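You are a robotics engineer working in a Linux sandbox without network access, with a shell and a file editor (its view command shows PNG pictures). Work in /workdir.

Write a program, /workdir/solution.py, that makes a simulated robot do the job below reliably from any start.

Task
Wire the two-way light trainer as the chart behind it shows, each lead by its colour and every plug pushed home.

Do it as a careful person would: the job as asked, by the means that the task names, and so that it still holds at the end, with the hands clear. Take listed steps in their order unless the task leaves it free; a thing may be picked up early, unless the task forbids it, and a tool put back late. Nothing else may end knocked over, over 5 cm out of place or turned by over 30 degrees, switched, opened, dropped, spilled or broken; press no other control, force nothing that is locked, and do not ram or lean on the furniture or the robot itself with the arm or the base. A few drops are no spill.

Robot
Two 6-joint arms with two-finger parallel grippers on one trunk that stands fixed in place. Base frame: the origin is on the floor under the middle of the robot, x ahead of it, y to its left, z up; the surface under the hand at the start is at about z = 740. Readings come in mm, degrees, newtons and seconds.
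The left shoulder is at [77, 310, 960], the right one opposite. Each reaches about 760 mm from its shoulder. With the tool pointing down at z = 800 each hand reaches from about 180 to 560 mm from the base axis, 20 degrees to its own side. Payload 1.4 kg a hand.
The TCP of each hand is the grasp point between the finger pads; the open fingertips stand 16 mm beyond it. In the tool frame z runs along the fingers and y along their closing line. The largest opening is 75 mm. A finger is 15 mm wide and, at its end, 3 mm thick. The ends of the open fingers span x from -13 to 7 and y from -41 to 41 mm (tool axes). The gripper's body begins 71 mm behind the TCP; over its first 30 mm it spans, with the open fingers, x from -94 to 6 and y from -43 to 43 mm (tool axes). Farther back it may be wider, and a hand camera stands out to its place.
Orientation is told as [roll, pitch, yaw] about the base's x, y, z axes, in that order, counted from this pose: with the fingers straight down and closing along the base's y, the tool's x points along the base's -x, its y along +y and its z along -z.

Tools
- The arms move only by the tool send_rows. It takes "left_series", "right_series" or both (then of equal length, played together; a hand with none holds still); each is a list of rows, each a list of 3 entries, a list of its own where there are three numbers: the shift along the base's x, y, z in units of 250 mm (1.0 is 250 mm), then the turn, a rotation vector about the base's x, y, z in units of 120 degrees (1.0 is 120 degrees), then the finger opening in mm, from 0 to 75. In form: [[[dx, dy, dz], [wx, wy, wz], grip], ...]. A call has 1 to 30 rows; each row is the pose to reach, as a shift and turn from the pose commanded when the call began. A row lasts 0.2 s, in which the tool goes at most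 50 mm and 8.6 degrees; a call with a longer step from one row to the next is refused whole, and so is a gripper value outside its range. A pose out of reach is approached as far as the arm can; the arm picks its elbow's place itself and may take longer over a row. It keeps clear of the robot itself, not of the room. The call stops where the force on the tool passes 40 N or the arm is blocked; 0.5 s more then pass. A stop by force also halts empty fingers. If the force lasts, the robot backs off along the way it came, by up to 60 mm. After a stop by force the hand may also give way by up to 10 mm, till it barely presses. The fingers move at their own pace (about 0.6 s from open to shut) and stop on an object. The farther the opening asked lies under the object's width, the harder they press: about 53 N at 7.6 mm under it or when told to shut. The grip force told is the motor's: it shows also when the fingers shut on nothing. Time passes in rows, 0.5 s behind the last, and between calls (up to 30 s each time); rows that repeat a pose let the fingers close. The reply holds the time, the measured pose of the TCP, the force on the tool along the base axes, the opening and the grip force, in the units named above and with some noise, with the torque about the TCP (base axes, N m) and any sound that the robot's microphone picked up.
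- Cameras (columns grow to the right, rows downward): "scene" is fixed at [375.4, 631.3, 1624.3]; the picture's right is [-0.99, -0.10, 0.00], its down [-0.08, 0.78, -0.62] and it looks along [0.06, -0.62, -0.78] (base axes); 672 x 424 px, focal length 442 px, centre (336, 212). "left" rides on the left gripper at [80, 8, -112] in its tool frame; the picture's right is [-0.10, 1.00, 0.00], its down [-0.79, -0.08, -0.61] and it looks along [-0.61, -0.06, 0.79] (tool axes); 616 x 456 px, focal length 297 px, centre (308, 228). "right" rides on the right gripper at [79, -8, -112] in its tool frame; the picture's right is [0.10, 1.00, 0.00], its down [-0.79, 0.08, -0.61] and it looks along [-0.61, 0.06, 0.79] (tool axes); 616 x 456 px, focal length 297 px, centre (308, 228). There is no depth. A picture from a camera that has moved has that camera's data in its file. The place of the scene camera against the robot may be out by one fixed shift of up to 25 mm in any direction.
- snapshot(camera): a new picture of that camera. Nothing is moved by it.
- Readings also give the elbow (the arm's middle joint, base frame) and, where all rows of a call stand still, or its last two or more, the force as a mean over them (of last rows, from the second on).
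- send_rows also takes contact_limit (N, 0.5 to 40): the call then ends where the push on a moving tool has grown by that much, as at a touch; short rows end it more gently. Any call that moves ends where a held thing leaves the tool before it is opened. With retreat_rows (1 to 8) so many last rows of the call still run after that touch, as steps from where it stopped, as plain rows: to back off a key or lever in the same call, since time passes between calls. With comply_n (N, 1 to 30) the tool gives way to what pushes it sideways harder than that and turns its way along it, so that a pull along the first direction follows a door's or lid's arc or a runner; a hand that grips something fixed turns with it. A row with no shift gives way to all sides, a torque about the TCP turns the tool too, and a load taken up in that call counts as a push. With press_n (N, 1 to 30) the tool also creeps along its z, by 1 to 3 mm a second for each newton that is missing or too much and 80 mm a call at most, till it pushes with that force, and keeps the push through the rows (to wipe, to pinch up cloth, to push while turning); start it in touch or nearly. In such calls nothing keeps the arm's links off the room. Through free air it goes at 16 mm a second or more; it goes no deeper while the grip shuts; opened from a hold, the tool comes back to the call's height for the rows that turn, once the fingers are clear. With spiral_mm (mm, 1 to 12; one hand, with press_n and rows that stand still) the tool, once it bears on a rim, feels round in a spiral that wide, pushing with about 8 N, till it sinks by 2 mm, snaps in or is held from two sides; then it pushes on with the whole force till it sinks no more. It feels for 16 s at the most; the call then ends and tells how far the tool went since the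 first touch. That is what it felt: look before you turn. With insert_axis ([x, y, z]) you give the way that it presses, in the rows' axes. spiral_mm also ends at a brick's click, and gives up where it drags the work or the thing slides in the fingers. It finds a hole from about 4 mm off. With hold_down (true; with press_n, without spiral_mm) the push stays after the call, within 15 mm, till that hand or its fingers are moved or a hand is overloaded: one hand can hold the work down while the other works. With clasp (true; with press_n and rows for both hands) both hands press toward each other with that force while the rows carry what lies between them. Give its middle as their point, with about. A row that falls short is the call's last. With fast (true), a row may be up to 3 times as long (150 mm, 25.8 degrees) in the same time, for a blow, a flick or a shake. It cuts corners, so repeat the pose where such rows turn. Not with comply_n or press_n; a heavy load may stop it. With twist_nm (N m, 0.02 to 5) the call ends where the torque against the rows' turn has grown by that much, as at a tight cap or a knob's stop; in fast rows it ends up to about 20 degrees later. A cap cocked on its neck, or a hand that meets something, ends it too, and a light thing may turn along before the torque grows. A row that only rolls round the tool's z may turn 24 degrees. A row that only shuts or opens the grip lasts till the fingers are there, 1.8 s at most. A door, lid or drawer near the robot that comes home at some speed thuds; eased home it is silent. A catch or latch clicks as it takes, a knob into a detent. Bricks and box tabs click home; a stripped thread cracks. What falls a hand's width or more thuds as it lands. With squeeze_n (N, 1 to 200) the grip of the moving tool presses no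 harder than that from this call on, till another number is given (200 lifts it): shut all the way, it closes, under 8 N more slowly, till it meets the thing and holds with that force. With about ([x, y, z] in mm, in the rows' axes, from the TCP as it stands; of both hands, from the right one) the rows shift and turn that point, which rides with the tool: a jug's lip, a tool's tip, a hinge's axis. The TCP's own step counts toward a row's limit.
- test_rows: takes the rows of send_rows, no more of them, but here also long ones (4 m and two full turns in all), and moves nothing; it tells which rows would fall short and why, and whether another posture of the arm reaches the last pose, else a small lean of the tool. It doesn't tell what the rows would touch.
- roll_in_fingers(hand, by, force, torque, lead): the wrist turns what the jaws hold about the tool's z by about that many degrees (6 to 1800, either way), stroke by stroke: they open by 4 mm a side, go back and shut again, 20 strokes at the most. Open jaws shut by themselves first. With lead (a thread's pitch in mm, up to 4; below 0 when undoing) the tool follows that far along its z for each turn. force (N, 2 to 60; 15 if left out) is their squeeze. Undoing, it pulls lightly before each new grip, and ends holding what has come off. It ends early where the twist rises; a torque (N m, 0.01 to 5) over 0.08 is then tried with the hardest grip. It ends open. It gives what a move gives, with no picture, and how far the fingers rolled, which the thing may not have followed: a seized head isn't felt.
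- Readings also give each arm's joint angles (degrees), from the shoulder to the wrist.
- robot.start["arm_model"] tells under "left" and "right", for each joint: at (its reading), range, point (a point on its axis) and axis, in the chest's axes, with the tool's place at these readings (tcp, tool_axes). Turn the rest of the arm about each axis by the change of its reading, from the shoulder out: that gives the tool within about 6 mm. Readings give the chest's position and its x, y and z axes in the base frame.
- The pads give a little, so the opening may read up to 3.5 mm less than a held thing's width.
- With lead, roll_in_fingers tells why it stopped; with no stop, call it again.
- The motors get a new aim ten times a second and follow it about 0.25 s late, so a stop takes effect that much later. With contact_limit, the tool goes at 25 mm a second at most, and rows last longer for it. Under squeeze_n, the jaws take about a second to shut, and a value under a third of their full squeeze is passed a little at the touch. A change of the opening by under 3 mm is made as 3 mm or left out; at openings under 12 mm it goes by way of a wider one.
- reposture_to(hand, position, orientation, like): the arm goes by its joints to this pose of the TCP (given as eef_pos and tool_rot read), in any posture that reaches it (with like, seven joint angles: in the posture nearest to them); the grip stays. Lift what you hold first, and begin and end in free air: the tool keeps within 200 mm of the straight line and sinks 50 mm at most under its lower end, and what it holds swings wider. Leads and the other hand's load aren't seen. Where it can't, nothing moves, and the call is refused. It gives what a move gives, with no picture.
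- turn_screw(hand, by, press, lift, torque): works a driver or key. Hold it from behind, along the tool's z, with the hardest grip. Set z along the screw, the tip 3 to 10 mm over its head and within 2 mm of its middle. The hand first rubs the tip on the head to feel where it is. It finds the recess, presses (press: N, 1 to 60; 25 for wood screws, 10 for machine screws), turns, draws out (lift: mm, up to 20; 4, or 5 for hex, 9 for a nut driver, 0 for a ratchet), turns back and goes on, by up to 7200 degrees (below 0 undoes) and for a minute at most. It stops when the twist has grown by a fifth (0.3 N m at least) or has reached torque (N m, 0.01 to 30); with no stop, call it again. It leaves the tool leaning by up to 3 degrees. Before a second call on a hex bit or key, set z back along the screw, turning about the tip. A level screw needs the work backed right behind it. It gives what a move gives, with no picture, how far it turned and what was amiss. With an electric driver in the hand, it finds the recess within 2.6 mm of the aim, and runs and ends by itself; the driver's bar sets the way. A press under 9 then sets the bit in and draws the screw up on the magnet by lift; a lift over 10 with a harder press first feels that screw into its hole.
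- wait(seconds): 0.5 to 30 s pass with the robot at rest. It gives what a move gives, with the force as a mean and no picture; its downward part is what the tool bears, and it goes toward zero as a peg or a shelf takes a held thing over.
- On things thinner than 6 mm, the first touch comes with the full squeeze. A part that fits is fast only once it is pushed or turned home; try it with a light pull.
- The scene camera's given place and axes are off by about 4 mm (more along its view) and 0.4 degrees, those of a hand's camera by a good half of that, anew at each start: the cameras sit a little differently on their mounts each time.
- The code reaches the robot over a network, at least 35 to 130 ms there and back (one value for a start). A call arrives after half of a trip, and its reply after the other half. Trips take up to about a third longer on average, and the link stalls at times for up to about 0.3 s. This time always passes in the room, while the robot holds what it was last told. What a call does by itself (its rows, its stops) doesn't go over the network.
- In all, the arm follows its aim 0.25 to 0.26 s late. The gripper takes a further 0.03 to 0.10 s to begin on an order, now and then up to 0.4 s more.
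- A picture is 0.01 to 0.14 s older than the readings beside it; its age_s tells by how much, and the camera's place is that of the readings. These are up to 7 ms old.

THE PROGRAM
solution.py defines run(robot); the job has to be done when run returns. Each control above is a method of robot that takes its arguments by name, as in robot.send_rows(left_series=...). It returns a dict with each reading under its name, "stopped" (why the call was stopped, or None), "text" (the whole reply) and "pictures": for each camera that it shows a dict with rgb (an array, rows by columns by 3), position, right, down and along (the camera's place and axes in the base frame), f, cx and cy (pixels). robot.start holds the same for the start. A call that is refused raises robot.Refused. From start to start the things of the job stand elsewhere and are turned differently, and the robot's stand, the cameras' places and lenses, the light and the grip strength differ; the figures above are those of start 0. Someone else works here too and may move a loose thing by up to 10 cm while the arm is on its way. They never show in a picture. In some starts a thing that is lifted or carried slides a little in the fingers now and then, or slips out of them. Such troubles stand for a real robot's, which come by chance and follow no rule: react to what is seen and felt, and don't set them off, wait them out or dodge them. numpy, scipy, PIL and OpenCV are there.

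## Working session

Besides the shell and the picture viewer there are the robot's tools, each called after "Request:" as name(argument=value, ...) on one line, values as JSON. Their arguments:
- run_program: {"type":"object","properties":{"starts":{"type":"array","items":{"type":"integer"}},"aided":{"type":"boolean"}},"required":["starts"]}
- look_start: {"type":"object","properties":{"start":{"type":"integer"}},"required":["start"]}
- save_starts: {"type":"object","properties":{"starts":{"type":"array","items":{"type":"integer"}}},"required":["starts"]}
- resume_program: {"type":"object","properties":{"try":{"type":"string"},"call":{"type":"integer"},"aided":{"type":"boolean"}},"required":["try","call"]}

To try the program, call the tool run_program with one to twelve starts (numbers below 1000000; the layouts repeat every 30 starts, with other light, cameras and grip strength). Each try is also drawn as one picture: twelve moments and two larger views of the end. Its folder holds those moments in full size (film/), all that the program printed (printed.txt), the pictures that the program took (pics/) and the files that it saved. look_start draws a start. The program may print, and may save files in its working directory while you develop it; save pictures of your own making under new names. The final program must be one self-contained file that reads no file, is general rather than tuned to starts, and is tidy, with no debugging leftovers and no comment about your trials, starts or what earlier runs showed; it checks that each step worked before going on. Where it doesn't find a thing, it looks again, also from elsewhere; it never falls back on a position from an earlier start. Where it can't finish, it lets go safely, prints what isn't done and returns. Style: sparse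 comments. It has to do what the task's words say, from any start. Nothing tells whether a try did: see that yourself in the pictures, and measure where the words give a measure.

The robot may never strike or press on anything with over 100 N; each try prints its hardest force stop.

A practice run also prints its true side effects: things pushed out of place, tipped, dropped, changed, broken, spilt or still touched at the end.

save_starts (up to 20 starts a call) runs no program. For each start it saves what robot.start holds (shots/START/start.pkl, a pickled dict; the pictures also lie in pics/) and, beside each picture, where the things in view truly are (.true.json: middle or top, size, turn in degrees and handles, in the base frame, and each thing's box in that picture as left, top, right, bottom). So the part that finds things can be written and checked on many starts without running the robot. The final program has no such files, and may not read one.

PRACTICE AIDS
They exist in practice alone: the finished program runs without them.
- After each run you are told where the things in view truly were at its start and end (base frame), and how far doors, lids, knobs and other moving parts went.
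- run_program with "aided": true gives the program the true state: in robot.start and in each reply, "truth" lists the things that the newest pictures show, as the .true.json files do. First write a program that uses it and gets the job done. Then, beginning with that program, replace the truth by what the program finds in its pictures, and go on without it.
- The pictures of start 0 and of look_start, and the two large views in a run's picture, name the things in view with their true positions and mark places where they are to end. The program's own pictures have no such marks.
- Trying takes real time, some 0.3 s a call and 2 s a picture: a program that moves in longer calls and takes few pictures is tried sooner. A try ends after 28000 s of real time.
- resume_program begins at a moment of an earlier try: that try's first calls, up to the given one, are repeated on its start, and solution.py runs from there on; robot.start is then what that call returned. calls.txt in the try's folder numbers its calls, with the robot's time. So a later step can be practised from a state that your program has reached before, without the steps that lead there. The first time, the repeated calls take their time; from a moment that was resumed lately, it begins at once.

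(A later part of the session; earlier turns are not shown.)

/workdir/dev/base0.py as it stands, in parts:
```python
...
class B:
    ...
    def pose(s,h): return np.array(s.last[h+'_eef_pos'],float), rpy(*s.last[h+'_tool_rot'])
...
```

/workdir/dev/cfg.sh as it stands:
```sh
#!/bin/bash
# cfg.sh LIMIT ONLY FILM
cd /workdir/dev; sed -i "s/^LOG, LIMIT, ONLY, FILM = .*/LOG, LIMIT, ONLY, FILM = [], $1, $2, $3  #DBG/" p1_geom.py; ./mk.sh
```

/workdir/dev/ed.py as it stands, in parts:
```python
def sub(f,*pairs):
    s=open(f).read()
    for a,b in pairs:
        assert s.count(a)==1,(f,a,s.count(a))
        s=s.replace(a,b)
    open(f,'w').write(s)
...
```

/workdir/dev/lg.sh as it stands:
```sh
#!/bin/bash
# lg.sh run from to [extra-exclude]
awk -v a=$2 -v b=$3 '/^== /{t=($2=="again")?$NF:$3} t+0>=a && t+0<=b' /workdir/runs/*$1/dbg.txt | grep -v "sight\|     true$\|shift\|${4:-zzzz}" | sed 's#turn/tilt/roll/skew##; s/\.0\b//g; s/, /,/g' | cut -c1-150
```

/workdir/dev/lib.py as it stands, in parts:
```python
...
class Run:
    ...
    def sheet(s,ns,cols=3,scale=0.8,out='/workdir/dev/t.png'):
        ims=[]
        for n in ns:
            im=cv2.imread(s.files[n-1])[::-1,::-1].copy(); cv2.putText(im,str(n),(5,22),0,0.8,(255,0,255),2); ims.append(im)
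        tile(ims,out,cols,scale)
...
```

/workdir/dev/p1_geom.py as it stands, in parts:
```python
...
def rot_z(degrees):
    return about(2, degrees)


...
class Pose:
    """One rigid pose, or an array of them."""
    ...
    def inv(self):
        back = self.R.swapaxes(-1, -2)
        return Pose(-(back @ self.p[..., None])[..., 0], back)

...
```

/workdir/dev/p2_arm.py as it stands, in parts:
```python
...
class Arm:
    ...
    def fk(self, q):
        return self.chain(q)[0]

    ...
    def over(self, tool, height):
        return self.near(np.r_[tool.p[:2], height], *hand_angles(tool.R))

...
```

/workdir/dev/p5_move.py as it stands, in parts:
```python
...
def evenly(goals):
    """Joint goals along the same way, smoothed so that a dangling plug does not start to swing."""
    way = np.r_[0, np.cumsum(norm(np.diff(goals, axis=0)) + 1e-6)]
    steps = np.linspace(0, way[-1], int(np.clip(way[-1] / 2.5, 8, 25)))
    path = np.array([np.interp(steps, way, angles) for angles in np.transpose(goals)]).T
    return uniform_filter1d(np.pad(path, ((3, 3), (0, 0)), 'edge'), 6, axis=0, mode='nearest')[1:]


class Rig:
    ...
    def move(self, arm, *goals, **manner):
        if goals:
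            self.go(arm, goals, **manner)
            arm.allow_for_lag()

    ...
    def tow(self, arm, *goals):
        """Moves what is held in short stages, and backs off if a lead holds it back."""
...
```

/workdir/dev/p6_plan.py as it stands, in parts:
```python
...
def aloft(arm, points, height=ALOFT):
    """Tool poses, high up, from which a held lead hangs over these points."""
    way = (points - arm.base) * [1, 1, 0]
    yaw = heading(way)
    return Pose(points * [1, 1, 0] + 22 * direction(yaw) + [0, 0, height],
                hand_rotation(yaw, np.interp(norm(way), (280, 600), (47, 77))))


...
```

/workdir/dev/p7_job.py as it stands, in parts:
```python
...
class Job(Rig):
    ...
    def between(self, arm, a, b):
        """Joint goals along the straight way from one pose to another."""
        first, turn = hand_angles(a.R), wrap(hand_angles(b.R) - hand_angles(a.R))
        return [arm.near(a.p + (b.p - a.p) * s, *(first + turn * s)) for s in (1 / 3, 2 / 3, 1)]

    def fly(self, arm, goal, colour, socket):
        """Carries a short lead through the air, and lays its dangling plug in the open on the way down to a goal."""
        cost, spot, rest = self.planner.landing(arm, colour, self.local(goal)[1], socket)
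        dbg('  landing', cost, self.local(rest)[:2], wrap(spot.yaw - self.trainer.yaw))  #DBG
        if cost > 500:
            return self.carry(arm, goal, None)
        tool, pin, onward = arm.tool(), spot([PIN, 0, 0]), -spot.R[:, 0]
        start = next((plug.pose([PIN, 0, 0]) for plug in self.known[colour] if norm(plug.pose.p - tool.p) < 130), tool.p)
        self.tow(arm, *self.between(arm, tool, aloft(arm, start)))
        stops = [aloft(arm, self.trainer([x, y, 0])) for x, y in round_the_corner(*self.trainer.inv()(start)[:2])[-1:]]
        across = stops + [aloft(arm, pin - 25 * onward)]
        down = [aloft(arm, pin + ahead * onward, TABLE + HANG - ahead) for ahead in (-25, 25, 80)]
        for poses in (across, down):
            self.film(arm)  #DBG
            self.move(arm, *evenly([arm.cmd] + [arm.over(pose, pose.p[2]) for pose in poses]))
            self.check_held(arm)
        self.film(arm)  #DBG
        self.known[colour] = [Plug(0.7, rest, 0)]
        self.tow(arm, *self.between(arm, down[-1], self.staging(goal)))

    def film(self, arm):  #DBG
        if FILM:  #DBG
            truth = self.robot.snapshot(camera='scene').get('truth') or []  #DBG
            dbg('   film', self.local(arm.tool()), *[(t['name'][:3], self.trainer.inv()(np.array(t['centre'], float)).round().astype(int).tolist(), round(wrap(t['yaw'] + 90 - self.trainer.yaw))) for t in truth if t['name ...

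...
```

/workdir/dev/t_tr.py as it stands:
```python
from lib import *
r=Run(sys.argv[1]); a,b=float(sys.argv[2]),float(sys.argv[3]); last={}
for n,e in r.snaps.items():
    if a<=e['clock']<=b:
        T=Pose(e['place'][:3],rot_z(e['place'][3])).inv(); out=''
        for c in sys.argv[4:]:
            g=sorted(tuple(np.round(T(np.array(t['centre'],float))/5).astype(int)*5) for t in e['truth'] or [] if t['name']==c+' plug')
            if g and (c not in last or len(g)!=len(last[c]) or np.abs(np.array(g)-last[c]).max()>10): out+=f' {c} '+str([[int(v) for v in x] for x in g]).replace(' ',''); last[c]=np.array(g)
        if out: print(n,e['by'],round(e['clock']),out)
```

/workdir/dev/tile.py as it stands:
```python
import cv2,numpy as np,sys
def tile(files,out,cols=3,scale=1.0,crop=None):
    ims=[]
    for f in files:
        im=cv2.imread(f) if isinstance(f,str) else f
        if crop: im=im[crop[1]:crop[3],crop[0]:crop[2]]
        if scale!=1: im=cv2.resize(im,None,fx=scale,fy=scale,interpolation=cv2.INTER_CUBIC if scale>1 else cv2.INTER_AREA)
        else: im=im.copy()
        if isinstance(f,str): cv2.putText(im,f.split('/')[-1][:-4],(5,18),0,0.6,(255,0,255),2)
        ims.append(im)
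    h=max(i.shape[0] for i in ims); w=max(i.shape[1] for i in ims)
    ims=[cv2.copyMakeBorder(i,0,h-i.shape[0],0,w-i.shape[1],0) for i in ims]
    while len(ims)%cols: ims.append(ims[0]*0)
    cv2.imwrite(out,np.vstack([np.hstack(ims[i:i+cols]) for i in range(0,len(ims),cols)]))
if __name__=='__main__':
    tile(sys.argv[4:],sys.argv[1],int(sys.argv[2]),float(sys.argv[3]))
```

View /workdir/dev/t.png

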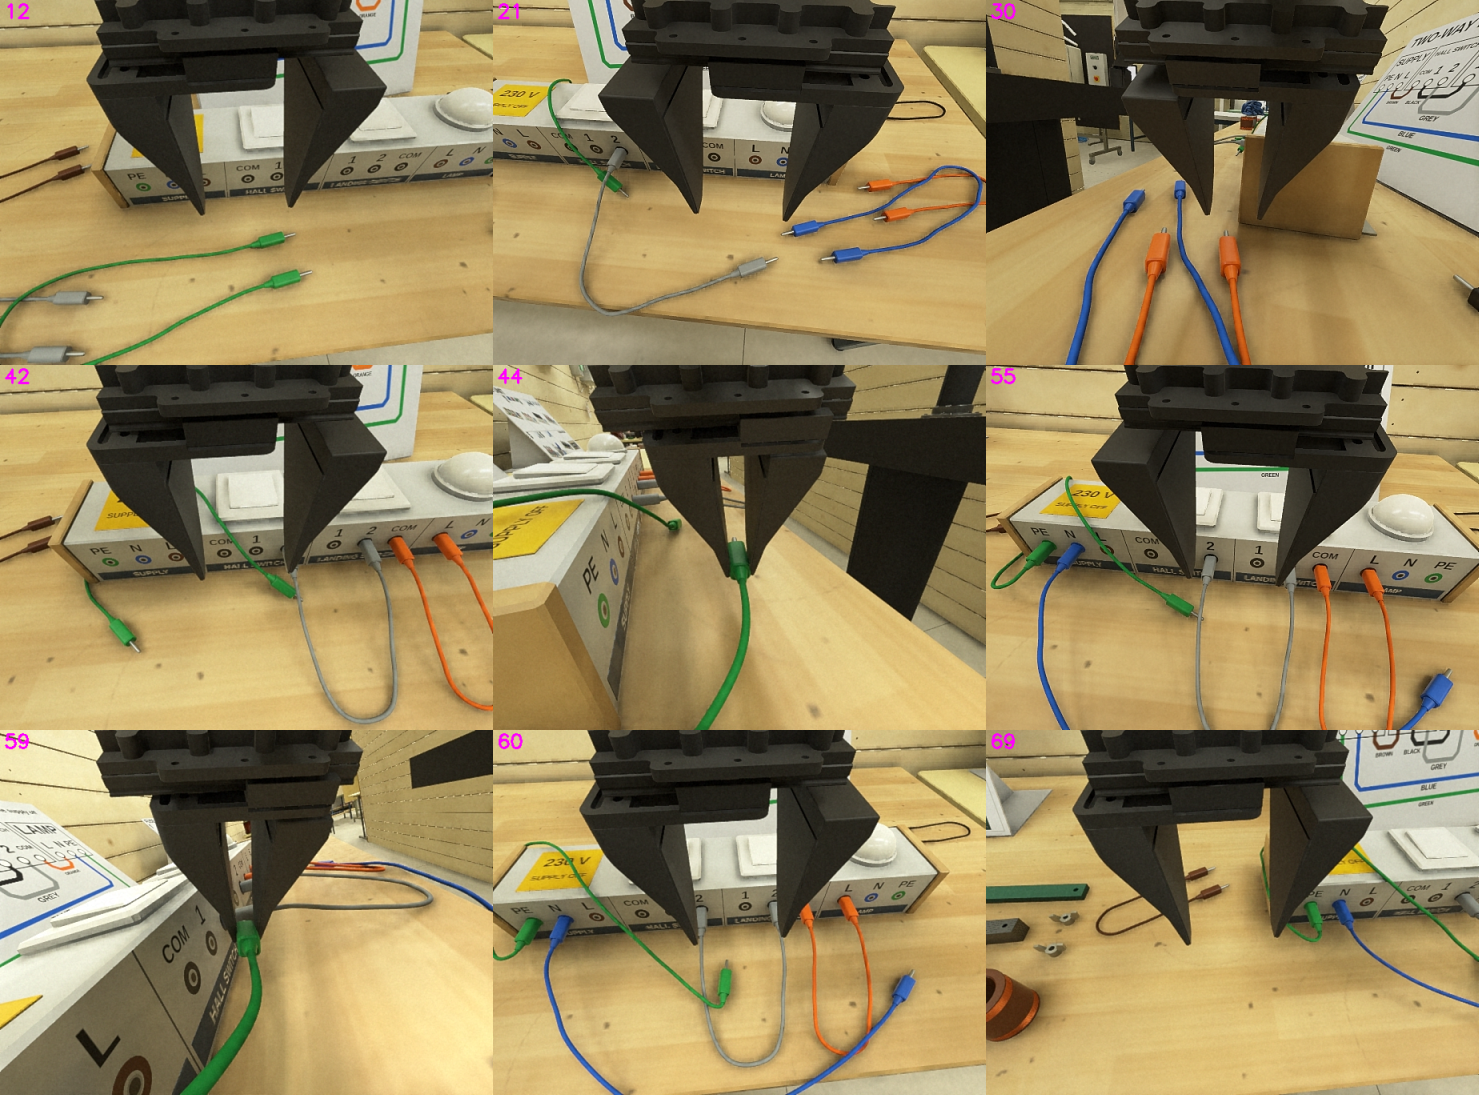

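View /workdir/dev/t2.png

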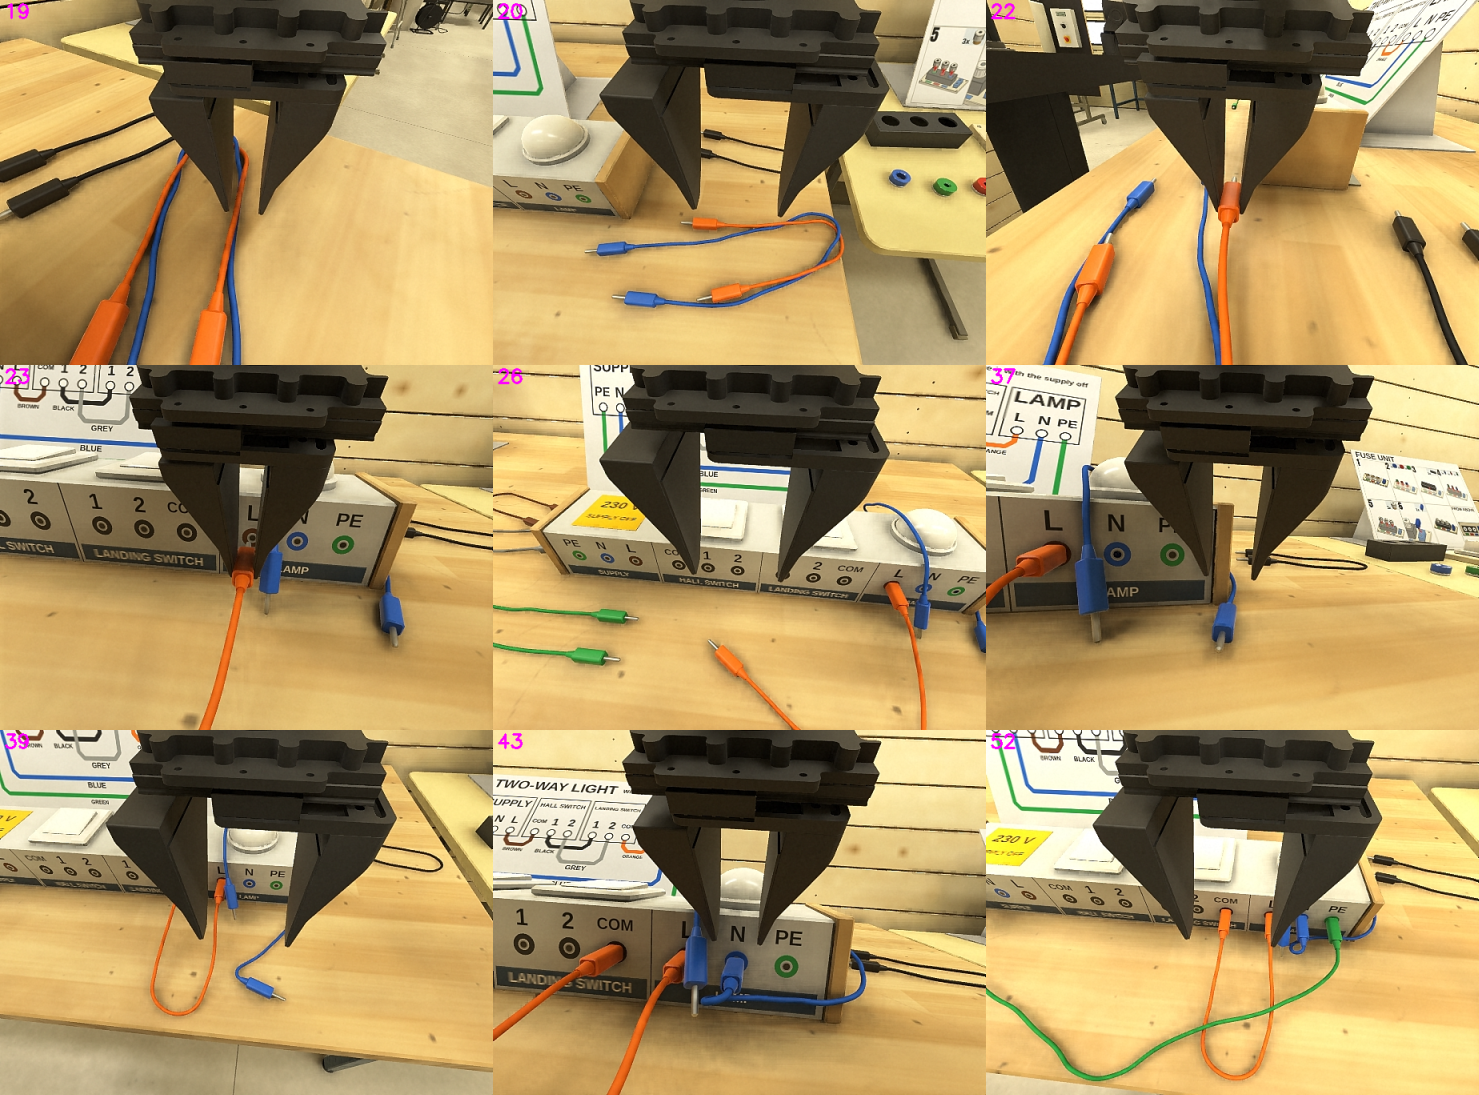

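```bash
cd /workdir/dev && python3 summ.py 024 | cut -c1-700; python3 summ.py 023 | cut -c1-600; grep -n "CORD_LENGTH\|^SHORT\|^LONG" p1_geom.py p4_plug.py | head
```

```text
start2:  |grn 62s11r.p3?p3? again11p1* 160s0l.p3?p3* |blu 226s1r..p3?p1* 307s10r.p1* |bla 352s4r....p1* 468s6l.p1* |gry 514s5l.p3?p2* 606s7r.p1* |bro 655s3l..p3* 745s2l.p3* |ora 792s8r.p3?p2* 876s9r.p2* g0=0.9 again0p1* END 977.9 [] 
start3:  |blu 56s1r.p3?p3* 132s10r.p1* |grn 174s11lR 216s11r.p3?p1* 281t!EMPTY 319tT 365s0r!STAND 379s0ltT 403s0rR!CAUGHT 444s0l!HELD 472s0l!HELD |bla 504s4r!NOTTHERE 526s4r.p1* 597s6r.p2* |gry 641t!LOST |bro 674s3l.p3* 754s2l.p3?p3? again2p3?p3* |ora 852s8r.p3?p1* 936s9r.p3?p3? again9p3?p3* g2=1.3 g10=1.9 g11=1.9 again11p3?p3? |grn 1097s0ltR again11p3?p3? 1177s0ltRR!HELD again11p3?p3? 1266s0l.p3?p3? again0p1* again11p3?p3? again10p3?p3? |gry 1448t!LOST again2p1* g2=4.0 g6=1.0 g9=1.7 again6p1* 1530t!LOST again2p3?p3? again9p1* g2=4.0 1642t!LOST again2p3?p3? g2=4.0 1726t!LOST again2p3?p3? g2=4.0 END 1811.4 [2, 5, 7] 
start6:  |blu 64s1r.p2* 115s10r....p3?p2* |grn 204s11rR 250s11r.p3?p1* 321tT 364s0l.p3?p3? again0p2* |bla 463s4r..p1* 568s6l.p3?!LEFT 618s6ltT 660s6l!NOTTHERE 668s6l.p3?p3? again6p1* |gry 754s7ltT 800s5l.p1* 879s7r.p3?p3? again7p1* |bro 966s3l.p1* 1055s2l.p3?p3? again2p1* |ora 1137s8r!EMPTY 1165s8rtT 1192s8r.p1* 1265s9r.p1* g3=1.1 g5=0.8 g8=1.4 again5p1* again3p1* again8p1* END 1415.6 [] 
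start8:  |blu 62s1r.p1* 113s10r.p1* |grn 160s11r.p1* 225s0lR!CAUGHT 269s0ltT 310s0lR!CAUGHT 351s0l.p3?p3? again0p1* |bla 432s4r.p3?p3? again4p1* 564s6r.p3?p2* |gry 632s7r.p3?p3? again7p1* 743s5r.p3?p3? again5p2* |bro 835s3l.p3?p3? again3p1* 954s2l.p1* |ora 999s8rt 1026s8r.p3?p2* 1116s9r.p1* g8=1.0 g6=1.3 again6p1* again8p1* END 1247.0 [] 
start10:  |grn 60s11r.p3?p3? again11p1* 150s0l....p1* |blu 238s1r.p3?p3* 315s10rt....p3?R!NOTIN 420s10r.p3?p3? again10!LEFT 489s10rtT 534s10r.p3?p3? again10p1* |bla 623s6r.p3?p2* 733s4l.p3?p2* |gry 797s7rR 862s7r.p3?p3? again7p1* 981s5l....p3?p3? again5p1* |bro 1092s3l.p3?p3* 1180s2l.p1* |ora 1224s8r.p3?p2* 1308s9r.p3?p3? again9p1* END 1411.3 [] 
start11:  |grn 62s11r.p3?p3? again11p1* 154s0l.p1* |blu 203s1r!NOTTHERE 219s1r!NOTTHERE 235s1rtT 264s1r.p2* 322s10rt..........p3?p3? again10p3?p3? |bla 534s6r.p2* 611s4l.p3?p3? again4p1* |gry 697s5l.p3?p3? again5p3* 818s7rt!NOTTHERE 862s7rtT!CAUGHT 917s7r!NOTTHERE 955s7rtT 1006s7rt!NOTTHERE 1052s7rtT 1110s7rtT 1174s7r!STAND |bro 1200s3l.p3?p3? again3p1* 1332s2l.p1* |ora 1376s9rt!STAND 1400s8rtT 1424s8rtT 1448s9r!NOTTHERE 1462s8r..........R!NOPIN 1628s8r!NOTTHERE 1643s8r.p1* 1710tT 1748s9r.p2* g0=1.5 g10=4.0 again0p1* again10!LEFT |blu 1854s10r..........R!NOPIN 2039s10rtT 2083s10r....p3?p3? again10p1* END 2200.2 [7] 
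start12:  |blu 58s1r..p1* 124s10r.p1* |grn 169s11r.p3?p1* 238s0lR!CAUGHT 282s0l.p3?p2* |bla 345s6r..p3?p1* 443s4r.p3?p3? again4p1* |gry 538s5l.p1* 625s7r.p3?p3? again7p1* |bro 714s3l.p1* 789s2l.p2* |ora 835s8rtT 864s8r..p1* 944s9r..p1* g9=1.5 g11=1.9 again11p3?p3? again9p1* g11=0.8 again11p1* END 1113.2 [] 
start13:  |grn 59s11r.p3?p3? again11p1* 152s0l.p3?p2* |blu 220s1l!NOTTHERE 240s1rtT 291t!LOST |bla 328s6r.p3?p3? again6p1* 463s4l.p1* |gry 508t!LOST |bro 548s3l.p1* 614s2l.p1* |ora 657s8r.p3?p2* 743s9r.p3?p2* |blu 822t!LOST |gry 847s5lt!NOTTHERE 883s7rt!NOTTHERE 934t!LOST |blu 987t!LOST |gry 1010t!LOST |blu 1051t!LOST |gry 1076s5rt!NOTTHERE 1108t!LOST |blu 1156t!LOST |gry 1179t!LOST END 1223.6 [1, 5, 7, 10] 
start15:  |blu 57s1r.p1* 116s10r.p3?p1* |grn 173s11lR 218s11rR!UNCLEAN 269s11rt.p3?p3? again11p1* 358s0l.p3?p3? again0p1* |bla 450s4r.p2* 532s6l.p3?p3? again6p1* |gry 618s5lt!EMPTY 676s5ltT 740s5r.p3?p3? again5p3?p1* 868s7rt!REACH 877s7l!NOTTHERE 896s7l!NOTTHERE 916s7ltT 940s7l!NOTTHERE 954s7l!NOTTHERE |bro 973s3rR!LINE 1052s3l.p3?!LEFT 1123s3l.p3?p3? again3p3?p2* 1241s2l.p3?p1* |ora 1296s8r.p3?p3? again8p1* 1411s9r.p3?p3? again9p2* |gry 1516tT 1571tT!CAUGHT 1622s7rt!NOTTHERE 1660t!EMPTY 1710tT 1758tT 1814tT 1866s7r!NOTTHERE 1898t!FAT g2=0.8 1968t!FAT 2016s7rt!NOTTHERE 2063s7rt!NOTTHERE 2113s7r!NOTTHERE 2150s7ltT END 2200.9 [2, 7] 
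start17:  |blu 39s1r.p3?p2* 107s10rR 137s10r.p3?p3?!NOARM |grn 197s11rR 241s11r~~~~!LINE 263s11rt~~.p3?p3? again11p1* 350tT 388s0r.p1* |bla 429s6r.p3?p3? again6p1* 535s4r.p1* |gry 578tT 623s5r.p3?p3? again5p1* 728s7rt!the hand met something on 744s7rt~!STAND 760s7rt.p3?p3? again7p3?p1* |bro 855t!EMPTY 897s3rR 956s3r.p3?p3* 1050s2r.p3?p2* |ora 1108s8r.......p3?R!NOTIN 1251s8r.p3?p3? again8p3?p3? 1373s9rR again8p2* 1426s9r.p3?p3?!NOARM g0=0.8 g2=0.8 g9=6.1 g10=7.7 again0p1*!NOARM again2p1*!NOARM g9=6.3 g10=7.9!NOARM!NOARM g9=6.2 g10=7.9!NOARM!NOARM g9=6.2 g10=7.8!NOARM!NOARM g9=6.1 g10=7.8 END 1583.5 [9, 10] 
start0:  |grn 59s11lR 103s11r.p1* 149s0l.p2* |blu 199s1r.p1* 252s10r.p1* |bla 295s6rtR 359s6r.p3* 442s4r.p4? again4p2* |gry 530s5l.p2* 610s7r.p4* |bro 665s3l.p4? again3p1* 773s2l.p1* |ora 818s8r.p4? again8p1* 912s9r.p4? again9p1* END 1005.6 [] 
start1:  |grn 60s11r.p4? again11p1* 130s0l.p4? again0p1* |blu 200s1r.p4? again1p3* 300s10r.p1* |bla 342s6rt!REACH 395s6rtR 478s6r.p4? again6p1* 570s4r.p4? again4p4* |gry 656s5l.p2* 731s7r.p4? again7p1* |bro 804s3l.p1* 883s2r.p4? again2p3* |ora 969s8r.p4? again8p1* 1063s9r.p4? again9p1* END 1142.0 [] 
start2:  |grn 58s11r..p2* 122s0l.p2* |blu 168s1rR 212s1l.p4? again1p2* 293s10r.p1* |bla 336s6r.p1* 416s4rR!STRAY 456s4ltT!CAUGHT 487s4ltT!CAUGHT 515s4lt!NOTTHERE 546s4lt!NOTTHERE 590s4lt!NOTTHERE 623s4l!NOTTHERE 660s4lt!NOTTHERE |gry 701s7l.p2* 778s5r.p4? again5p1* |bro 860s3lt..p2* 940s2l.p2* |ora 983s8r.p4? again8p4* 1088s9r.p1* |bla 1148s4rtT!CAUGHT 1178s4r.... END 1250.8 [4] 
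start4:  |blu 61s1r.p1* 109s10r.p1* |grn 148s11lR 193s11r.p1* 243s0l.p1* |bla 304s6rR!CAUGHT 360s6r.p4? again6p1* 488s4rT!EMPTY 510s4r....p4? again4p1* |gry 616s7r!STAND 655s5l.p4? 748s7r.p4? again7p1* |bro 822s3l..p4? again3p2* 952s2r.p4? again2p1* |ora 1032s8r.p4? again8p1* 1127s9r.p1* END 1182.5 [] 
start5:  |grn 56s11lR 91s11r.p4* 144s0l.p1* |blu 187s1rR!CAUGHT 218s1rtT 248s1l.p4? again1p1* 335s10r.p3* |bla 384s4r.p2* 458s6l.p4? again6p1* |gry 532s5l.p4? again5p1* 632s7l.p4? again7p1* |bro 709s3l.p3* 784s2l.p1* |ora 828s8r.p4? again8p1* 924s9r.p1* END 987.2 [] 
start7:  |grn 58s11l.p4? again11p2* 153s0l.p2* |blu 195s1rR 240s1l.p4? again1p1* 318s10r.p4? again10p1* |bla 385s6r.p1* 457s4l.p4? again4p1* |gry 526s7l....p1* 626s5r.p4? again5p4* |bro 714s3l.p4? again3!LEFT 814s3l.p1* 876s2l.p4? again2!LEFT 934s2lt.p4? again2p3* |ora 1018s8r.p4? again8p1* 1108s9r.p4? again9p1* END 1198.3 [] 
start9:  |blu 78s1r.p2* 134s10r.p1* |grn 174s11rR!STRAY 204s11r.p4? again11p2* 283s0lt!EMPTY 307s0ltT 332s0l....p4? again0p2* |bla 434s6r.p1* 514s4rR!HELD 543s4ltT!CAUGHT 568s4rtT 612tT 671s4r.p4? again4p2* |gry 749s5l.p2* 843s7r.p4? again7p2* |bro 916s3ltT 944s3l!STAND 968s3ltT 996s3l....p4? again3p4? 1132s2l.p1* again3p2* |ora 1196s8r END 1250.8 [8, 9] 
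start14:  |grn 55s11lR 94s11r.p1* 136s0l.p1* |blu 178s1rR 219s1l.p2* 277s10r..p1* |bla 327s6rR!CAUGHT 368s4r.p1* 437s6l.p1* |gry 481s7lR!LINE 557s7r.p4? again7p1* 664s5r.p4? again5p1* |bro 745s3l..p2* 827s2l.p1* |ora 868s8r.p1* 933s9r.p2* END 995.8 [] 
start17:  |blu 35s1r.p4? again1p2* 112s10rR 140s10r.p4?!NOARM |grn 191s11rR 234s11r~~~~~!LINE 256s11rtR 294s11r.p4? again11p4? 377s0rtT again11p2* 422s0rR!STRAY 451s0r!NOTTHERE 458s0r.p1* |bla 501s6r.p4? again6p1* 599s4r.p1* |gry 642t!LOST |bro 660t!LOST |ora 667s8r.p4?!NOARM 739s9rR!NOARM 773s9r..........R!NOPIN!NOARM 908s9rR!NOARM 942s9r.p4?!NOARM!NOARM |gry 997t!LOST |bro 1024t!LOST |gry 1038t!LOST |bro 1067t!LOST END 1085.8 [2, 3, 5, 7, 8, 9, 10] 
start27:  |grn 55s11rR 95s11r.p4? again11p3* 163s0l.p4? again0!LEFT 244s0l.p2* |blu 304s1ltT 332s1l.p4? again1p2* 422s10r.p1* |bla 468s6r..p2* 570s4lR!STRAY 609s4lR!UNCLEAN 643tT!CAUGHT 688s4l.p4? again4p3* |gry 763s7l.p4? again7!LEFT 856s7r.p4? again7p2* 972s5l.p4? again5p1* |bro 1040s3l.p4? again3p3* 1150s2l.p4? again2p3* |ora 1226s8r END 1250.3 [8, 9] 
p1_geom.py:21:LONG, SHORT = ('green', 'blue'), ('brown', 'black', 'grey', 'orange')
p1_geom.py:22:CORD_LENGTH = {'green': 580.0, 'blue': 510.0, **dict.fromkeys(SHORT, 300.0)}
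```

```bash
cd /workdir/dev && mkdir -p old/b25 && cp p*_*.py old/b25/ && python3 - <<'E'
from ed import sub
sub('p7_job.py',"""        self.tow(arm, *self.between(arm, tool, aloft(arm, start)))
""","""        for q in self.between(arm, tool, aloft(arm, start)):  #DBG
            self.tow(arm, (arm.cmd + q) / 2); self.film(arm); self.tow(arm, q); self.film(arm)  #DBG
""")
sub('p7_job.py',"""            self.film(arm)  #DBG
            self.move(arm, *evenly([arm.cmd] + [arm.over(pose, pose.p[2]) for pose in poses]))
""","""            qs = evenly([arm.cmd] + [arm.over(pose, pose.p[2]) for pose in poses])  #DBG
            for part in np.array_split(qs, 3): self.move(arm, *part); self.film(arm)  #DBG
""")
E
./cfg.sh 140 "()" True; cat ed.py
```

```text
1867 ../solution.py
def sub(f,*pairs):
    s=open(f).read()
    for a,b in pairs:
        assert s.count(a)==1,(f,a,s.count(a))
        s=s.replace(a,b)
    open(f,'w').write(s)
def between(f,a,b,new):
    s=open(f).read(); i=s.index(a); j=s.index(b,i); open(f,'w').write(s[:i]+new+s[j:])Traceback (most recent call last):
  File "<stdin>", line 2, in <module>
  File "/workdir/dev/ed.py", line 3, in sub
    for a,b in pairs:
        ^^^
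ValueError: too many values to unpack (expected 2)
```

Request:
run_program(starts=[13,14], aided=true)

```text
start 13: the program ran to its end; ended at 142 s after 96 calls; force stops 0; side effects: tw grey lead a is still touched; picture: runs/026_start13/film.png
truly, at the start (base frame, mm): brown patch lead middle [565.0, 474.0, 743.0]; brown plug middle [630.0, 391.0, 746.0], turned -155.0 degrees; brown plug middle [588.0, 371.0, 746.0], turned -155.0 degrees; black patch lead middle [709.0, -398.0, 743.0]; black plug middle [670.0, -300.0, 746.0], turned 9.0 degrees; black plug middle [715.0, -292.0, 746.0], turned 9.0 degrees; grey patch lead middle [396.0, 416.0, 743.0]; grey plug middle [410.0, 311.0, 746.0], turned 175.0 degrees; grey plug middle [364.0, 315.0, 746.0], turned 175.0 degrees; orange patch lead middle [523.0, -390.0, 743.0]; orange plug middle [473.0, -295.0, 746.0], turned 18.0 degrees; orange plug middle [518.0, -286.0, 746.0], turned 15.0 degrees; blue patch lead middle [496.0, -352.0, 744.0]; blue plug middle [427.0, -259.0, 746.0], turned 2.0 degrees; blue plug middle [442.0, -181.0, 746.0], turned 21.0 degrees; green patch lead middle [404.0, 261.0, 744.0]
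truly, at the end (base frame, mm): brown patch lead middle [565.0, 474.0, 743.0]; brown plug middle [630.0, 391.0, 746.0], turned -155.0 degrees; brown plug middle [588.0, 371.0, 746.0], turned -155.0 degrees; black patch lead middle [709.0, -398.0, 743.0]; black plug middle [670.0, -300.0, 746.0], turned 9.0 degrees; black plug middle [715.0, -292.0, 746.0], turned 9.0 degrees; grey patch lead middle [385.0, 18.0, 753.0]; grey plug middle [513.0, 57.0, 780.0], turned -90.0 degrees; grey plug middle [408.0, -113.0, 746.0], turned -150.0 degrees; orange patch lead middle [523.0, -390.0, 743.0]; orange plug middle [473.0, -295.0, 746.0], turned 18.0 degrees; orange plug middle [518.0, -286.0, 746.0], turned 15.0 degrees; blue patch lead middle [496.0, -352.0, 744.0]; blue plug middle [427.0, -259.0, 746.0], turned 2.0 degrees; blue plug middle [442.0, -181.0, 746.0], turned 21.0 degrees; green patch lead middle [351.0, 346.0, 737.0]
TimeoutError
Not done: green to socket 1, green to socket 12, blue to socket 2, blue to socket 11, brown to socket 3, brown to socket 4, black to socket 5, black to socket 7, grey to socket 6, grey to socket 8, orange to socket 9, orange to socket 10

start 14: the program ran to its end; ended at 141 s after 93 calls; force stops 0; side effects: none; picture: runs/026_start14/film.png
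truly, at the start (base frame, mm): brown patch lead middle [666.0, 442.0, 743.0]; brown plug middle [655.0, 337.0, 746.0], turned 161.0 degrees; brown plug middle [612.0, 351.0, 746.0], turned 161.0 degrees; black patch lead middle [644.0, -457.0, 743.0]; black plug middle [643.0, -351.0, 746.0], turned -12.0 degrees; black plug middle [688.0, -361.0, 746.0], turned -12.0 degrees; grey patch lead middle [569.0, 385.0, 743.0]; grey plug middle [607.0, 287.0, 746.0], turned -172.0 degrees; grey plug middle [561.0, 280.0, 746.0], turned -172.0 degrees; orange patch lead middle [554.0, -424.0, 745.0]; orange plug middle [491.0, -340.0, 746.0], turned 25.0 degrees; orange plug middle [533.0, -319.0, 746.0], turned 24.0 degrees; blue patch lead middle [532.0, -388.0, 743.0]; blue plug middle [430.0, -271.0, 746.0], turned 34.0 degrees; blue plug middle [469.0, -246.0, 746.0], turned 34.0 degrees; green patch lead middle [439.0, 305.0, 742.0]
truly, at the end (base frame, mm): brown patch lead middle [666.0, 442.0, 743.0]; brown plug middle [655.0, 337.0, 746.0], turned 161.0 degrees; brown plug middle [612.0, 351.0, 746.0], turned 161.0 degrees; black patch lead middle [644.0, -457.0, 743.0]; black plug middle [643.0, -351.0, 746.0], turned -12.0 degrees; black plug middle [688.0, -361.0, 746.0], turned -12.0 degrees; grey patch lead middle [569.0, 385.0, 743.0]; grey plug middle [607.0, 287.0, 746.0], turned -172.0 degrees; grey plug middle [561.0, 280.0, 746.0], turned -172.0 degrees; orange patch lead middle [392.0, -155.0, 765.0]; orange plug middle [506.0, -173.0, 780.0], turned -90.0 degrees; orange plug middle [426.0, -51.0, 746.0], turned 31.0 degrees; blue patch lead middle [532.0, -388.0, 742.0]; blue plug middle [435.0, -268.0, 746.0], turned 34.0 degrees; blue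 plug middle [469.0, -246.0, 746.0], turned 34.0 degrees; green patch lead middle [439.0, 305.0, 742.0]
TimeoutError
Not done: green to socket 1, green to socket 12, blue to socket 2, blue to socket 11, brown to socket 3, brown to socket 4, black to socket 5, black to socket 7, grey to socket 6, grey to socket 8, orange to socket 9, orange to socket 10
```

```bash
cd /workdir/dev && python3 -c "
import cv2,glob
from tile import tile
ims=[]
for s in (13,14):
    fs=sorted(glob.glob(f'/workdir/runs/026_start{s}/pics/*scene.png'),key=lambda f:int(f.split('/')[-1].split('_')[0]))
    print([f.split('/')[-1] for f in fs])
    ims+=[cv2.imread(f) for f in fs[1:4]]
tile(ims,'t.png',3,0.78)
"; ./lg.sh 026_start14 50 140 "crept\|push\|eased\|hold\|met\|tried\|seen\|scan"
```

```text
['000_scene.png', '067_scene.png', '070_scene.png', '073_scene.png']
['000_scene.png', '085_scene.png', '088_scene.png', '091_scene.png']
== orange 51.1 []
 plan orange 9 right 7.4 7.4 30.200000762939453 [-25.9,-327.8] 114.9  0 25 0 -20 True
 tug 17 right [13,-413.1] [-76.1,-477.5] [-46.2,-388.6] 71.5
  touch [1.6,0.9,-3.4] gap -3.7 F [0.3,-1.8,4.7]
  SETBACK the lead is not where it was
== orange 71.2 []
 plan orange 9 right 7.4 7.4 31.700000762939453 [-24.3,-326.7] 115.3  0 25 0 -20 True
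  touch [-0.1,0.3,-0.7] gap -0.8 F [-0.2,0.1,5.5]
  grip 11.2
  lifted 22 11.2 stray [0,0]
  landing 0 [-78,23] 76.1
   film [30.2,-279,376] ('ora',[35,-291,380],0) ('ora',[-8,-314,52],-169)
  !! lag [0.4,1.9,-3.4,1.5,0.2,-0.2] q [43.3,29.4,54.8,22.4,89.2,1.4] F [-1.1,-1.4,-1.2]
   film [-29.6,140.3,394.6] ('ora',[-19,144,398],42) ('ora',[-33,120,61],-128)
   film [-51.7,44.1,245.8] ('ora',[-43,48,249],37) ('ora',[-78,51,-25],-95)

TimeoutError

END 140.7 [0,1,2,3,4,5,6,7,8,9,10,11] MB 169 cpu 11.4
```

View /workdir/dev/t.png

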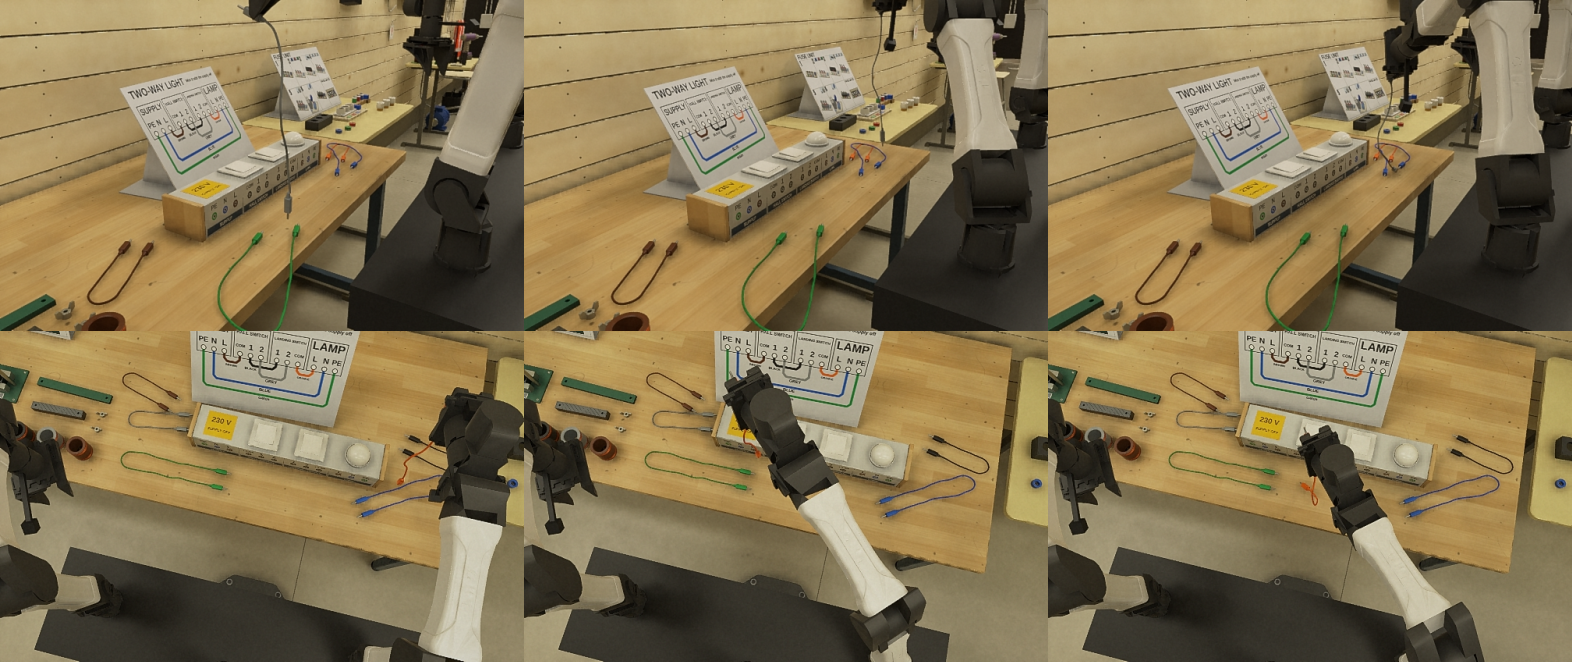

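```bash
cd /workdir/dev && python3 t_tr.py 025_start17 0 1130 brown; ./lg.sh 025_start17 798 1103 "crept\|eased\|hold\|tried\|seen\|scan\|no arm" | head -70
```

```text
1 calibrate 4  brown [[65,310,-35],[110,315,-35]]
86 inspect 800  brown [[30,335,-35],[115,320,-35]]
90 lift 818  brown [[20,330,-5],[115,320,-35]]
91 inspect 861  brown [[-75,-235,-30],[20,5,45]]
100 lift 893  brown [[-80,-230,10],[25,5,45]]
101 inspect 907  brown [[-70,-235,-35],[20,5,45]]
111 lift 942  brown [[-70,-230,10],[20,5,45]]
112 inspect 970  brown [[-65,-270,-35],[85,20,-35]]
122 lift 1006  brown [[-75,-265,0],[85,20,-35]]
123 insert 1035  brown [[-40,105,0],[85,20,-35]]
124 peck 1046  brown [[-15,105,-5],[85,20,-35]]
128 insert 1078  brown [[-35,105,-10],[85,20,-35]]
129 inspect 1106  brown [[0,100,0],[85,20,-35]]
== brown 857.3 [0,1,4,5,6,7,10,11]
  !! lag [0.2,-1.2,3.7,-1.9,0.7,0.4] q [19.7,62.5,26.6,84.2,99.3,65.2] F [-3.9,-1.8,-0.6]
  !! lag [0.2,2.2,-4.4,2.6,0.4,0.7] q [6.3,60.3,32.4,78.8,98.3,51.4] F [-5.2,-0.2,-0.2]
 plan brown 3 right 0.5 0.5 32 [-88.4,-240.6] 40.9  0 34 0 0 True
  touch [0.5,-1.4,2.3] gap 2.2 F [-6.9,2,23.3]
  grip 15.8
  lifted 100 15.8 stray [0,0]
  setback with plug: the grip is not clean
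  rest 5.1 [-68,-270,40]
  SETBACK the grip is not clean
== brown 904.9 [0,1,4,5,6,7,10,11]
 plan brown 3 right 16.6 16.6 74.5999984741211 [-81.3,-244.3] 54.9  0 34 8 10 True
 tug 500
  touch [0.5,-2.8,1.8] gap 1.7 F [-1.9,1,12.3]
  grip 11.2
  lifted 111 11.2 stray [0,0]
  landing 0.5 [-126,275] 87.8
  !! 948.4 stopped in row 3 (right hand): the force on the tool passed its limit at 58 N (the reading rip
  !! caught [0,0,0,0,0,0] F [0.2,0,-0.7]
  setback with plug: a lead is caught
  rest 4.6 [-80,-288,20]
  !! 964.1 stopped in row 1 (right hand): the force on the tool passed its limit at 74 N (the reading None
  SETBACK a lead is caught
== brown 968 [0,1,4,5,6,7,10,11]
 plan brown 3 right 0.4 0.4 26.899999618530273 [-80.5,-280.1] 42.2  0 34 0 0 True
  touch [-0.2,-0.5,1.6] gap 1.5 F [-5.1,4.5,17.8]
  grip 11.2
  lifted 122 11.2 stray [0,0]
  landing 0.6 [-126,275] 87.8
   met (0,0) [4.3,1.3,-3.3] F [-4.7,-0.9,1.4]
   met (0,0) [1.3,1.1,-4.1] F [-4.7,-1.8,2.4]
   met (0,-2.5) [1.4,-1.1,-6.4] F [-5.1,0.6,-0.1]
   met (0,2.5) [1.7,1.1,0.5] F [-5.4,-0.8,1.5]
   met (0,0) [4.6,-1.3,0.3] F [-3.9,-0.8,2.3]
   push 17 [15.7,-2,1.8] F [-16.3,-1.1,2.6] 0.3 False
  !! 1093.7 None snap
   push 22 [20.3,-2.1,2.5] F [-18.2,0.3,3.7] 0.5 True
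   push 24 [20.8,-2.2,2.4] F [-22.2,-0.5,4.3] 0.4 True
```

```bash
cd /workdir/dev && ./lg.sh 025_start17 760 856 "crept\|eased\|hold\|tried\|seen\|no arm" | grep -v "brown true\|brown$" | head -40;  python3 -c "
from lib import *
r=Run('025_start17')
r.sheet([85,86,89,90,91,111],3,0.8,'/workdir/dev/t.png')
for t,e in r.log:
    if t=='move' and (815<e['clock']<850 or 941<e['clock']<949): print(round(e['clock'],1),e['by'][-2:],e['n'],e['F'],e['cmd']-e['q'],Pose(r.snaps[90]['place'][:3],rot_z(r.snaps[90]['place'][3])).inv()(r.arms['right'].fk(e['q']).p).round(),e['text'][-200:] if 0 else '')
"
```

```text
== brown 761.3 [0,1,4,5,6,7,10,11]
  scan 78 brown 0.59/0.00@[65,326,-87] true [116,329,-87] [70,327,-87]
  scan 79 brown 0.32/0.00@[66,326,-84] true [116,329,-87] [70,327,-87]
  !! lag [0.5,2.4,-4.9,2.5,0.6,0.4] q [6,60.1,32.9,78.9,98.1,51.7] F [2.3,-0.1,0.4]
  scan 81 brown 0.56/0.00@[63,328,-86] true [116,329,-87] [70,327,-87]
 tug 62.8 right [61.7,377] [-64.3,318.5] [-8.1,325.9] 2.1
  touch [0.7,1.2,-1.4] gap -0.3 F [-3.5,-0.7,3.4]
  grip 0
  SETBACK the fingers are empty
== brown 797.5 [0,1,4,5,6,7,10,11]
  scan 88 brown 0.61/0.00@[28,341,-119] true [117,326,-103] [34,341,-119]
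 plan brown 3 right 40.5 15.5 0 [27.8,340.7] -119.4  180 25 -16 0 False
  scan 89 brown 0.65/0.00@[26,340,-120] true [117,326,-103] [34,341,-119]
  touch [-2.8,0.6,0.1] gap 0.1 F [-4.6,0.6,7]
  grip 11.2
  lifted 90 11.2 stray [0,0]
  rest 5.1 [-116,-270,60]
  landing 5.7 [-78,-102.9] 74.8
  !! lag [-0.6,-0.5,1.1,0.6,3.5,-0.3] q [-70,12.4,142.8,25,111.9,96] F [3.7,0.8,1.6]
  !! lag [-0.9,-0.5,1.2,1,5.6,-0.1] q [-70,11.2,143.2,25.5,113.7,96] F [6.1,1.6,2.7]
  setback with plug: the hand is held back
  rest 7.6 [-116,-306,60]
  !! caught [-1.3,-1.1,-0.6,0.7,8.2,0.8] F [7.7,3.7,1.1]
  SETBACK a lead is caught
815.6 ['set_down', 'drive'] 6 [-4.6  0.6  7. ] [-0.3  0.3  2.5 -2.5  0.1  0.2] [ 29. 350. -17.] 
816.6 ['grasp', 'set_grip'] 1 [0.  1.8 6.5] [-0.3  1.3 -0.3  0.3 -0.3  0.2] [ 31. 351. -18.] 
817.6 ['lift', 'tow'] 2 [ 1.3  1.  -1.3] [-0.2 -0.5 -2.3  0.7 -0.1  0. ] [ 26. 345.  10.] 
819.0 ['fly', 'tow'] 2 [ 4.7  1.7 -0.5] [-0.4 -1.  -0.1 -0.5 -0.9 -0.3] [ 27. 348.  73.] 
820.0 ['fly', 'tow'] 2 [ 3.3  1.8 -0.4] [-0.4 -0.9 -0.5  0.1 -0.8 -0.5] [ 26. 349. 130.] 
820.9 ['fly', 'tow'] 2 [ 1.5  1.2 -0.8] [-0.2 -1.1 -0.5 -0.3 -0.8  0.1] [ 30. 350. 179.] 
821.9 ['fly', 'tow'] 2 [2.4 0.3 1. ] [-0.6 -0.8 -0.8  0.2 -1.2 -0.1] [ 29. 354. 232.] 
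822.9 ['fly', 'tow'] 2 [-1.8 -1.3 -1.4] [-0.4 -1.2 -1.4 -0.2 -0.8  0.3] [ 32. 356. 275.] 
823.9 ['fly', 'tow'] 2 [ 2.5  0.4 -0.7] [-0.5 -0.7 -1.6 -0.7 -1.2  0.3] [ 33. 357. 329.] 
824.9 ['fly', 'tow'] 2 [-0.7 -0.7 -1.4] [-0.5  0.1 -3.5  0.3 -1.3  0.3] [ 34. 360. 378.] 
831.5 ['go', 'drive'] 30 [-0.2  0.3  0.4] [ 0.2 -0.7 -0.3  0.5 -0.3  0.1] [-14.   5. 396.] 
837.4 ['go', 'drive'] 27 [ 0.1 -0.8  0.8] [-0.3 -0.4 -0.2 -0.1 -0.5  0.1] [ -34. -104.  245.] 
838.8 ['fly', 'tow'] 4 [ 1.2 -0.4  0.9] [ 0.1 -0.2 -0.   1.   0.3  0.5] [ -50. -142.  211.] 
840.2 ['fly', 'tow'] 4 [-0.5 -0.2  0.1] [ 0.3 -0.6  0.8  0.4  0.5  0.6] [ -68. -181.  175.] 
841.7 ['fly', 'tow'] 4 [-0.8  1.1  0.2] [ 0.4 -0.4  0.   0.7  1.2  0.9] [ -86. -217.  134.] 
843.1 ['fly', 'tow'] 4 [ 1.8  1.7 -0.3] [ 0.1 -0.  -0.   0.7  1.   1. ] [-101. -256.   97.] 
844.0 ['fly', 'tow'] 2 [ 2.7  3.  -0.1] [-0.2 -0.5 -0.5  1.   3.2  0.9] [-107. -267.   73.] 
845.0 ['lay_down', 'tow'] 2 [3.5 0.5 0.6] [ 0.  -0.4  0.9  0.3  3.2  0.8] [-102. -271.   35.] 
845.8 ['lay_down', 'tow'] 1 [3.3 1.7 1.9] [ 0.  -0.2  0.9  0.1  3.4  0.6] [-101. -270.   13.] 
847.5 ['go', 'drive'] 6 [3.7 0.8 1.6] [-0.6 -0.5  1.1  0.6  3.5 -0.3] [-102. -267.   -5.] 
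849.5 ['go', 'drive'] 7 [6.1 1.6 2.7] [-0.9 -0.5  1.2  1.   5.6 -0.1] [-106. -271.   -1.] 
942.1 ['lift', 'tow'] 3 [ 0.4  0.2 -0.9] [-0.2 -1.   0.2 -0.4  0.  -0. ] [ -82. -253.   20.] 
943.4 ['fly', 'tow'] 2 [-0.3 -1.1 -0.9] [-1.  -0.8  1.  -0.3 -0.8  0.1] [ -75. -255.   71.] 
944.3 ['fly', 'tow'] 2 [ 0.5 -0.9 -0.6] [-0.5 -0.5 -0.1  0.2 -0.5  0.2] [ -77. -254.  118.] 
945.3 ['fly', 'tow'] 2 [ 0.4 -1.2 -1. ] [-0.3 -0.6 -0.5 -0.1 -0.2  0.7] [ -76. -254.  165.] 
946.2 ['fly', 'tow'] 2 [ 2.7  0.5 -2.4] [-0.2 -0.8 -1.  -0.8  0.8  0.8] [ -74. -251.  213.] 
947.2 ['fly', 'tow'] 2 [ 8.9  2.2 -8.4] [-0.9 -1.9 -2.  -3.5  4.3 -0.4] [ -74. -234.  256.] 
948.4 ['fly', 'tow'] 3 [ 0.2  0.  -0.7] [0. 0. 0. 0. 0. 0.] [ -72. -201.  273.] 
```

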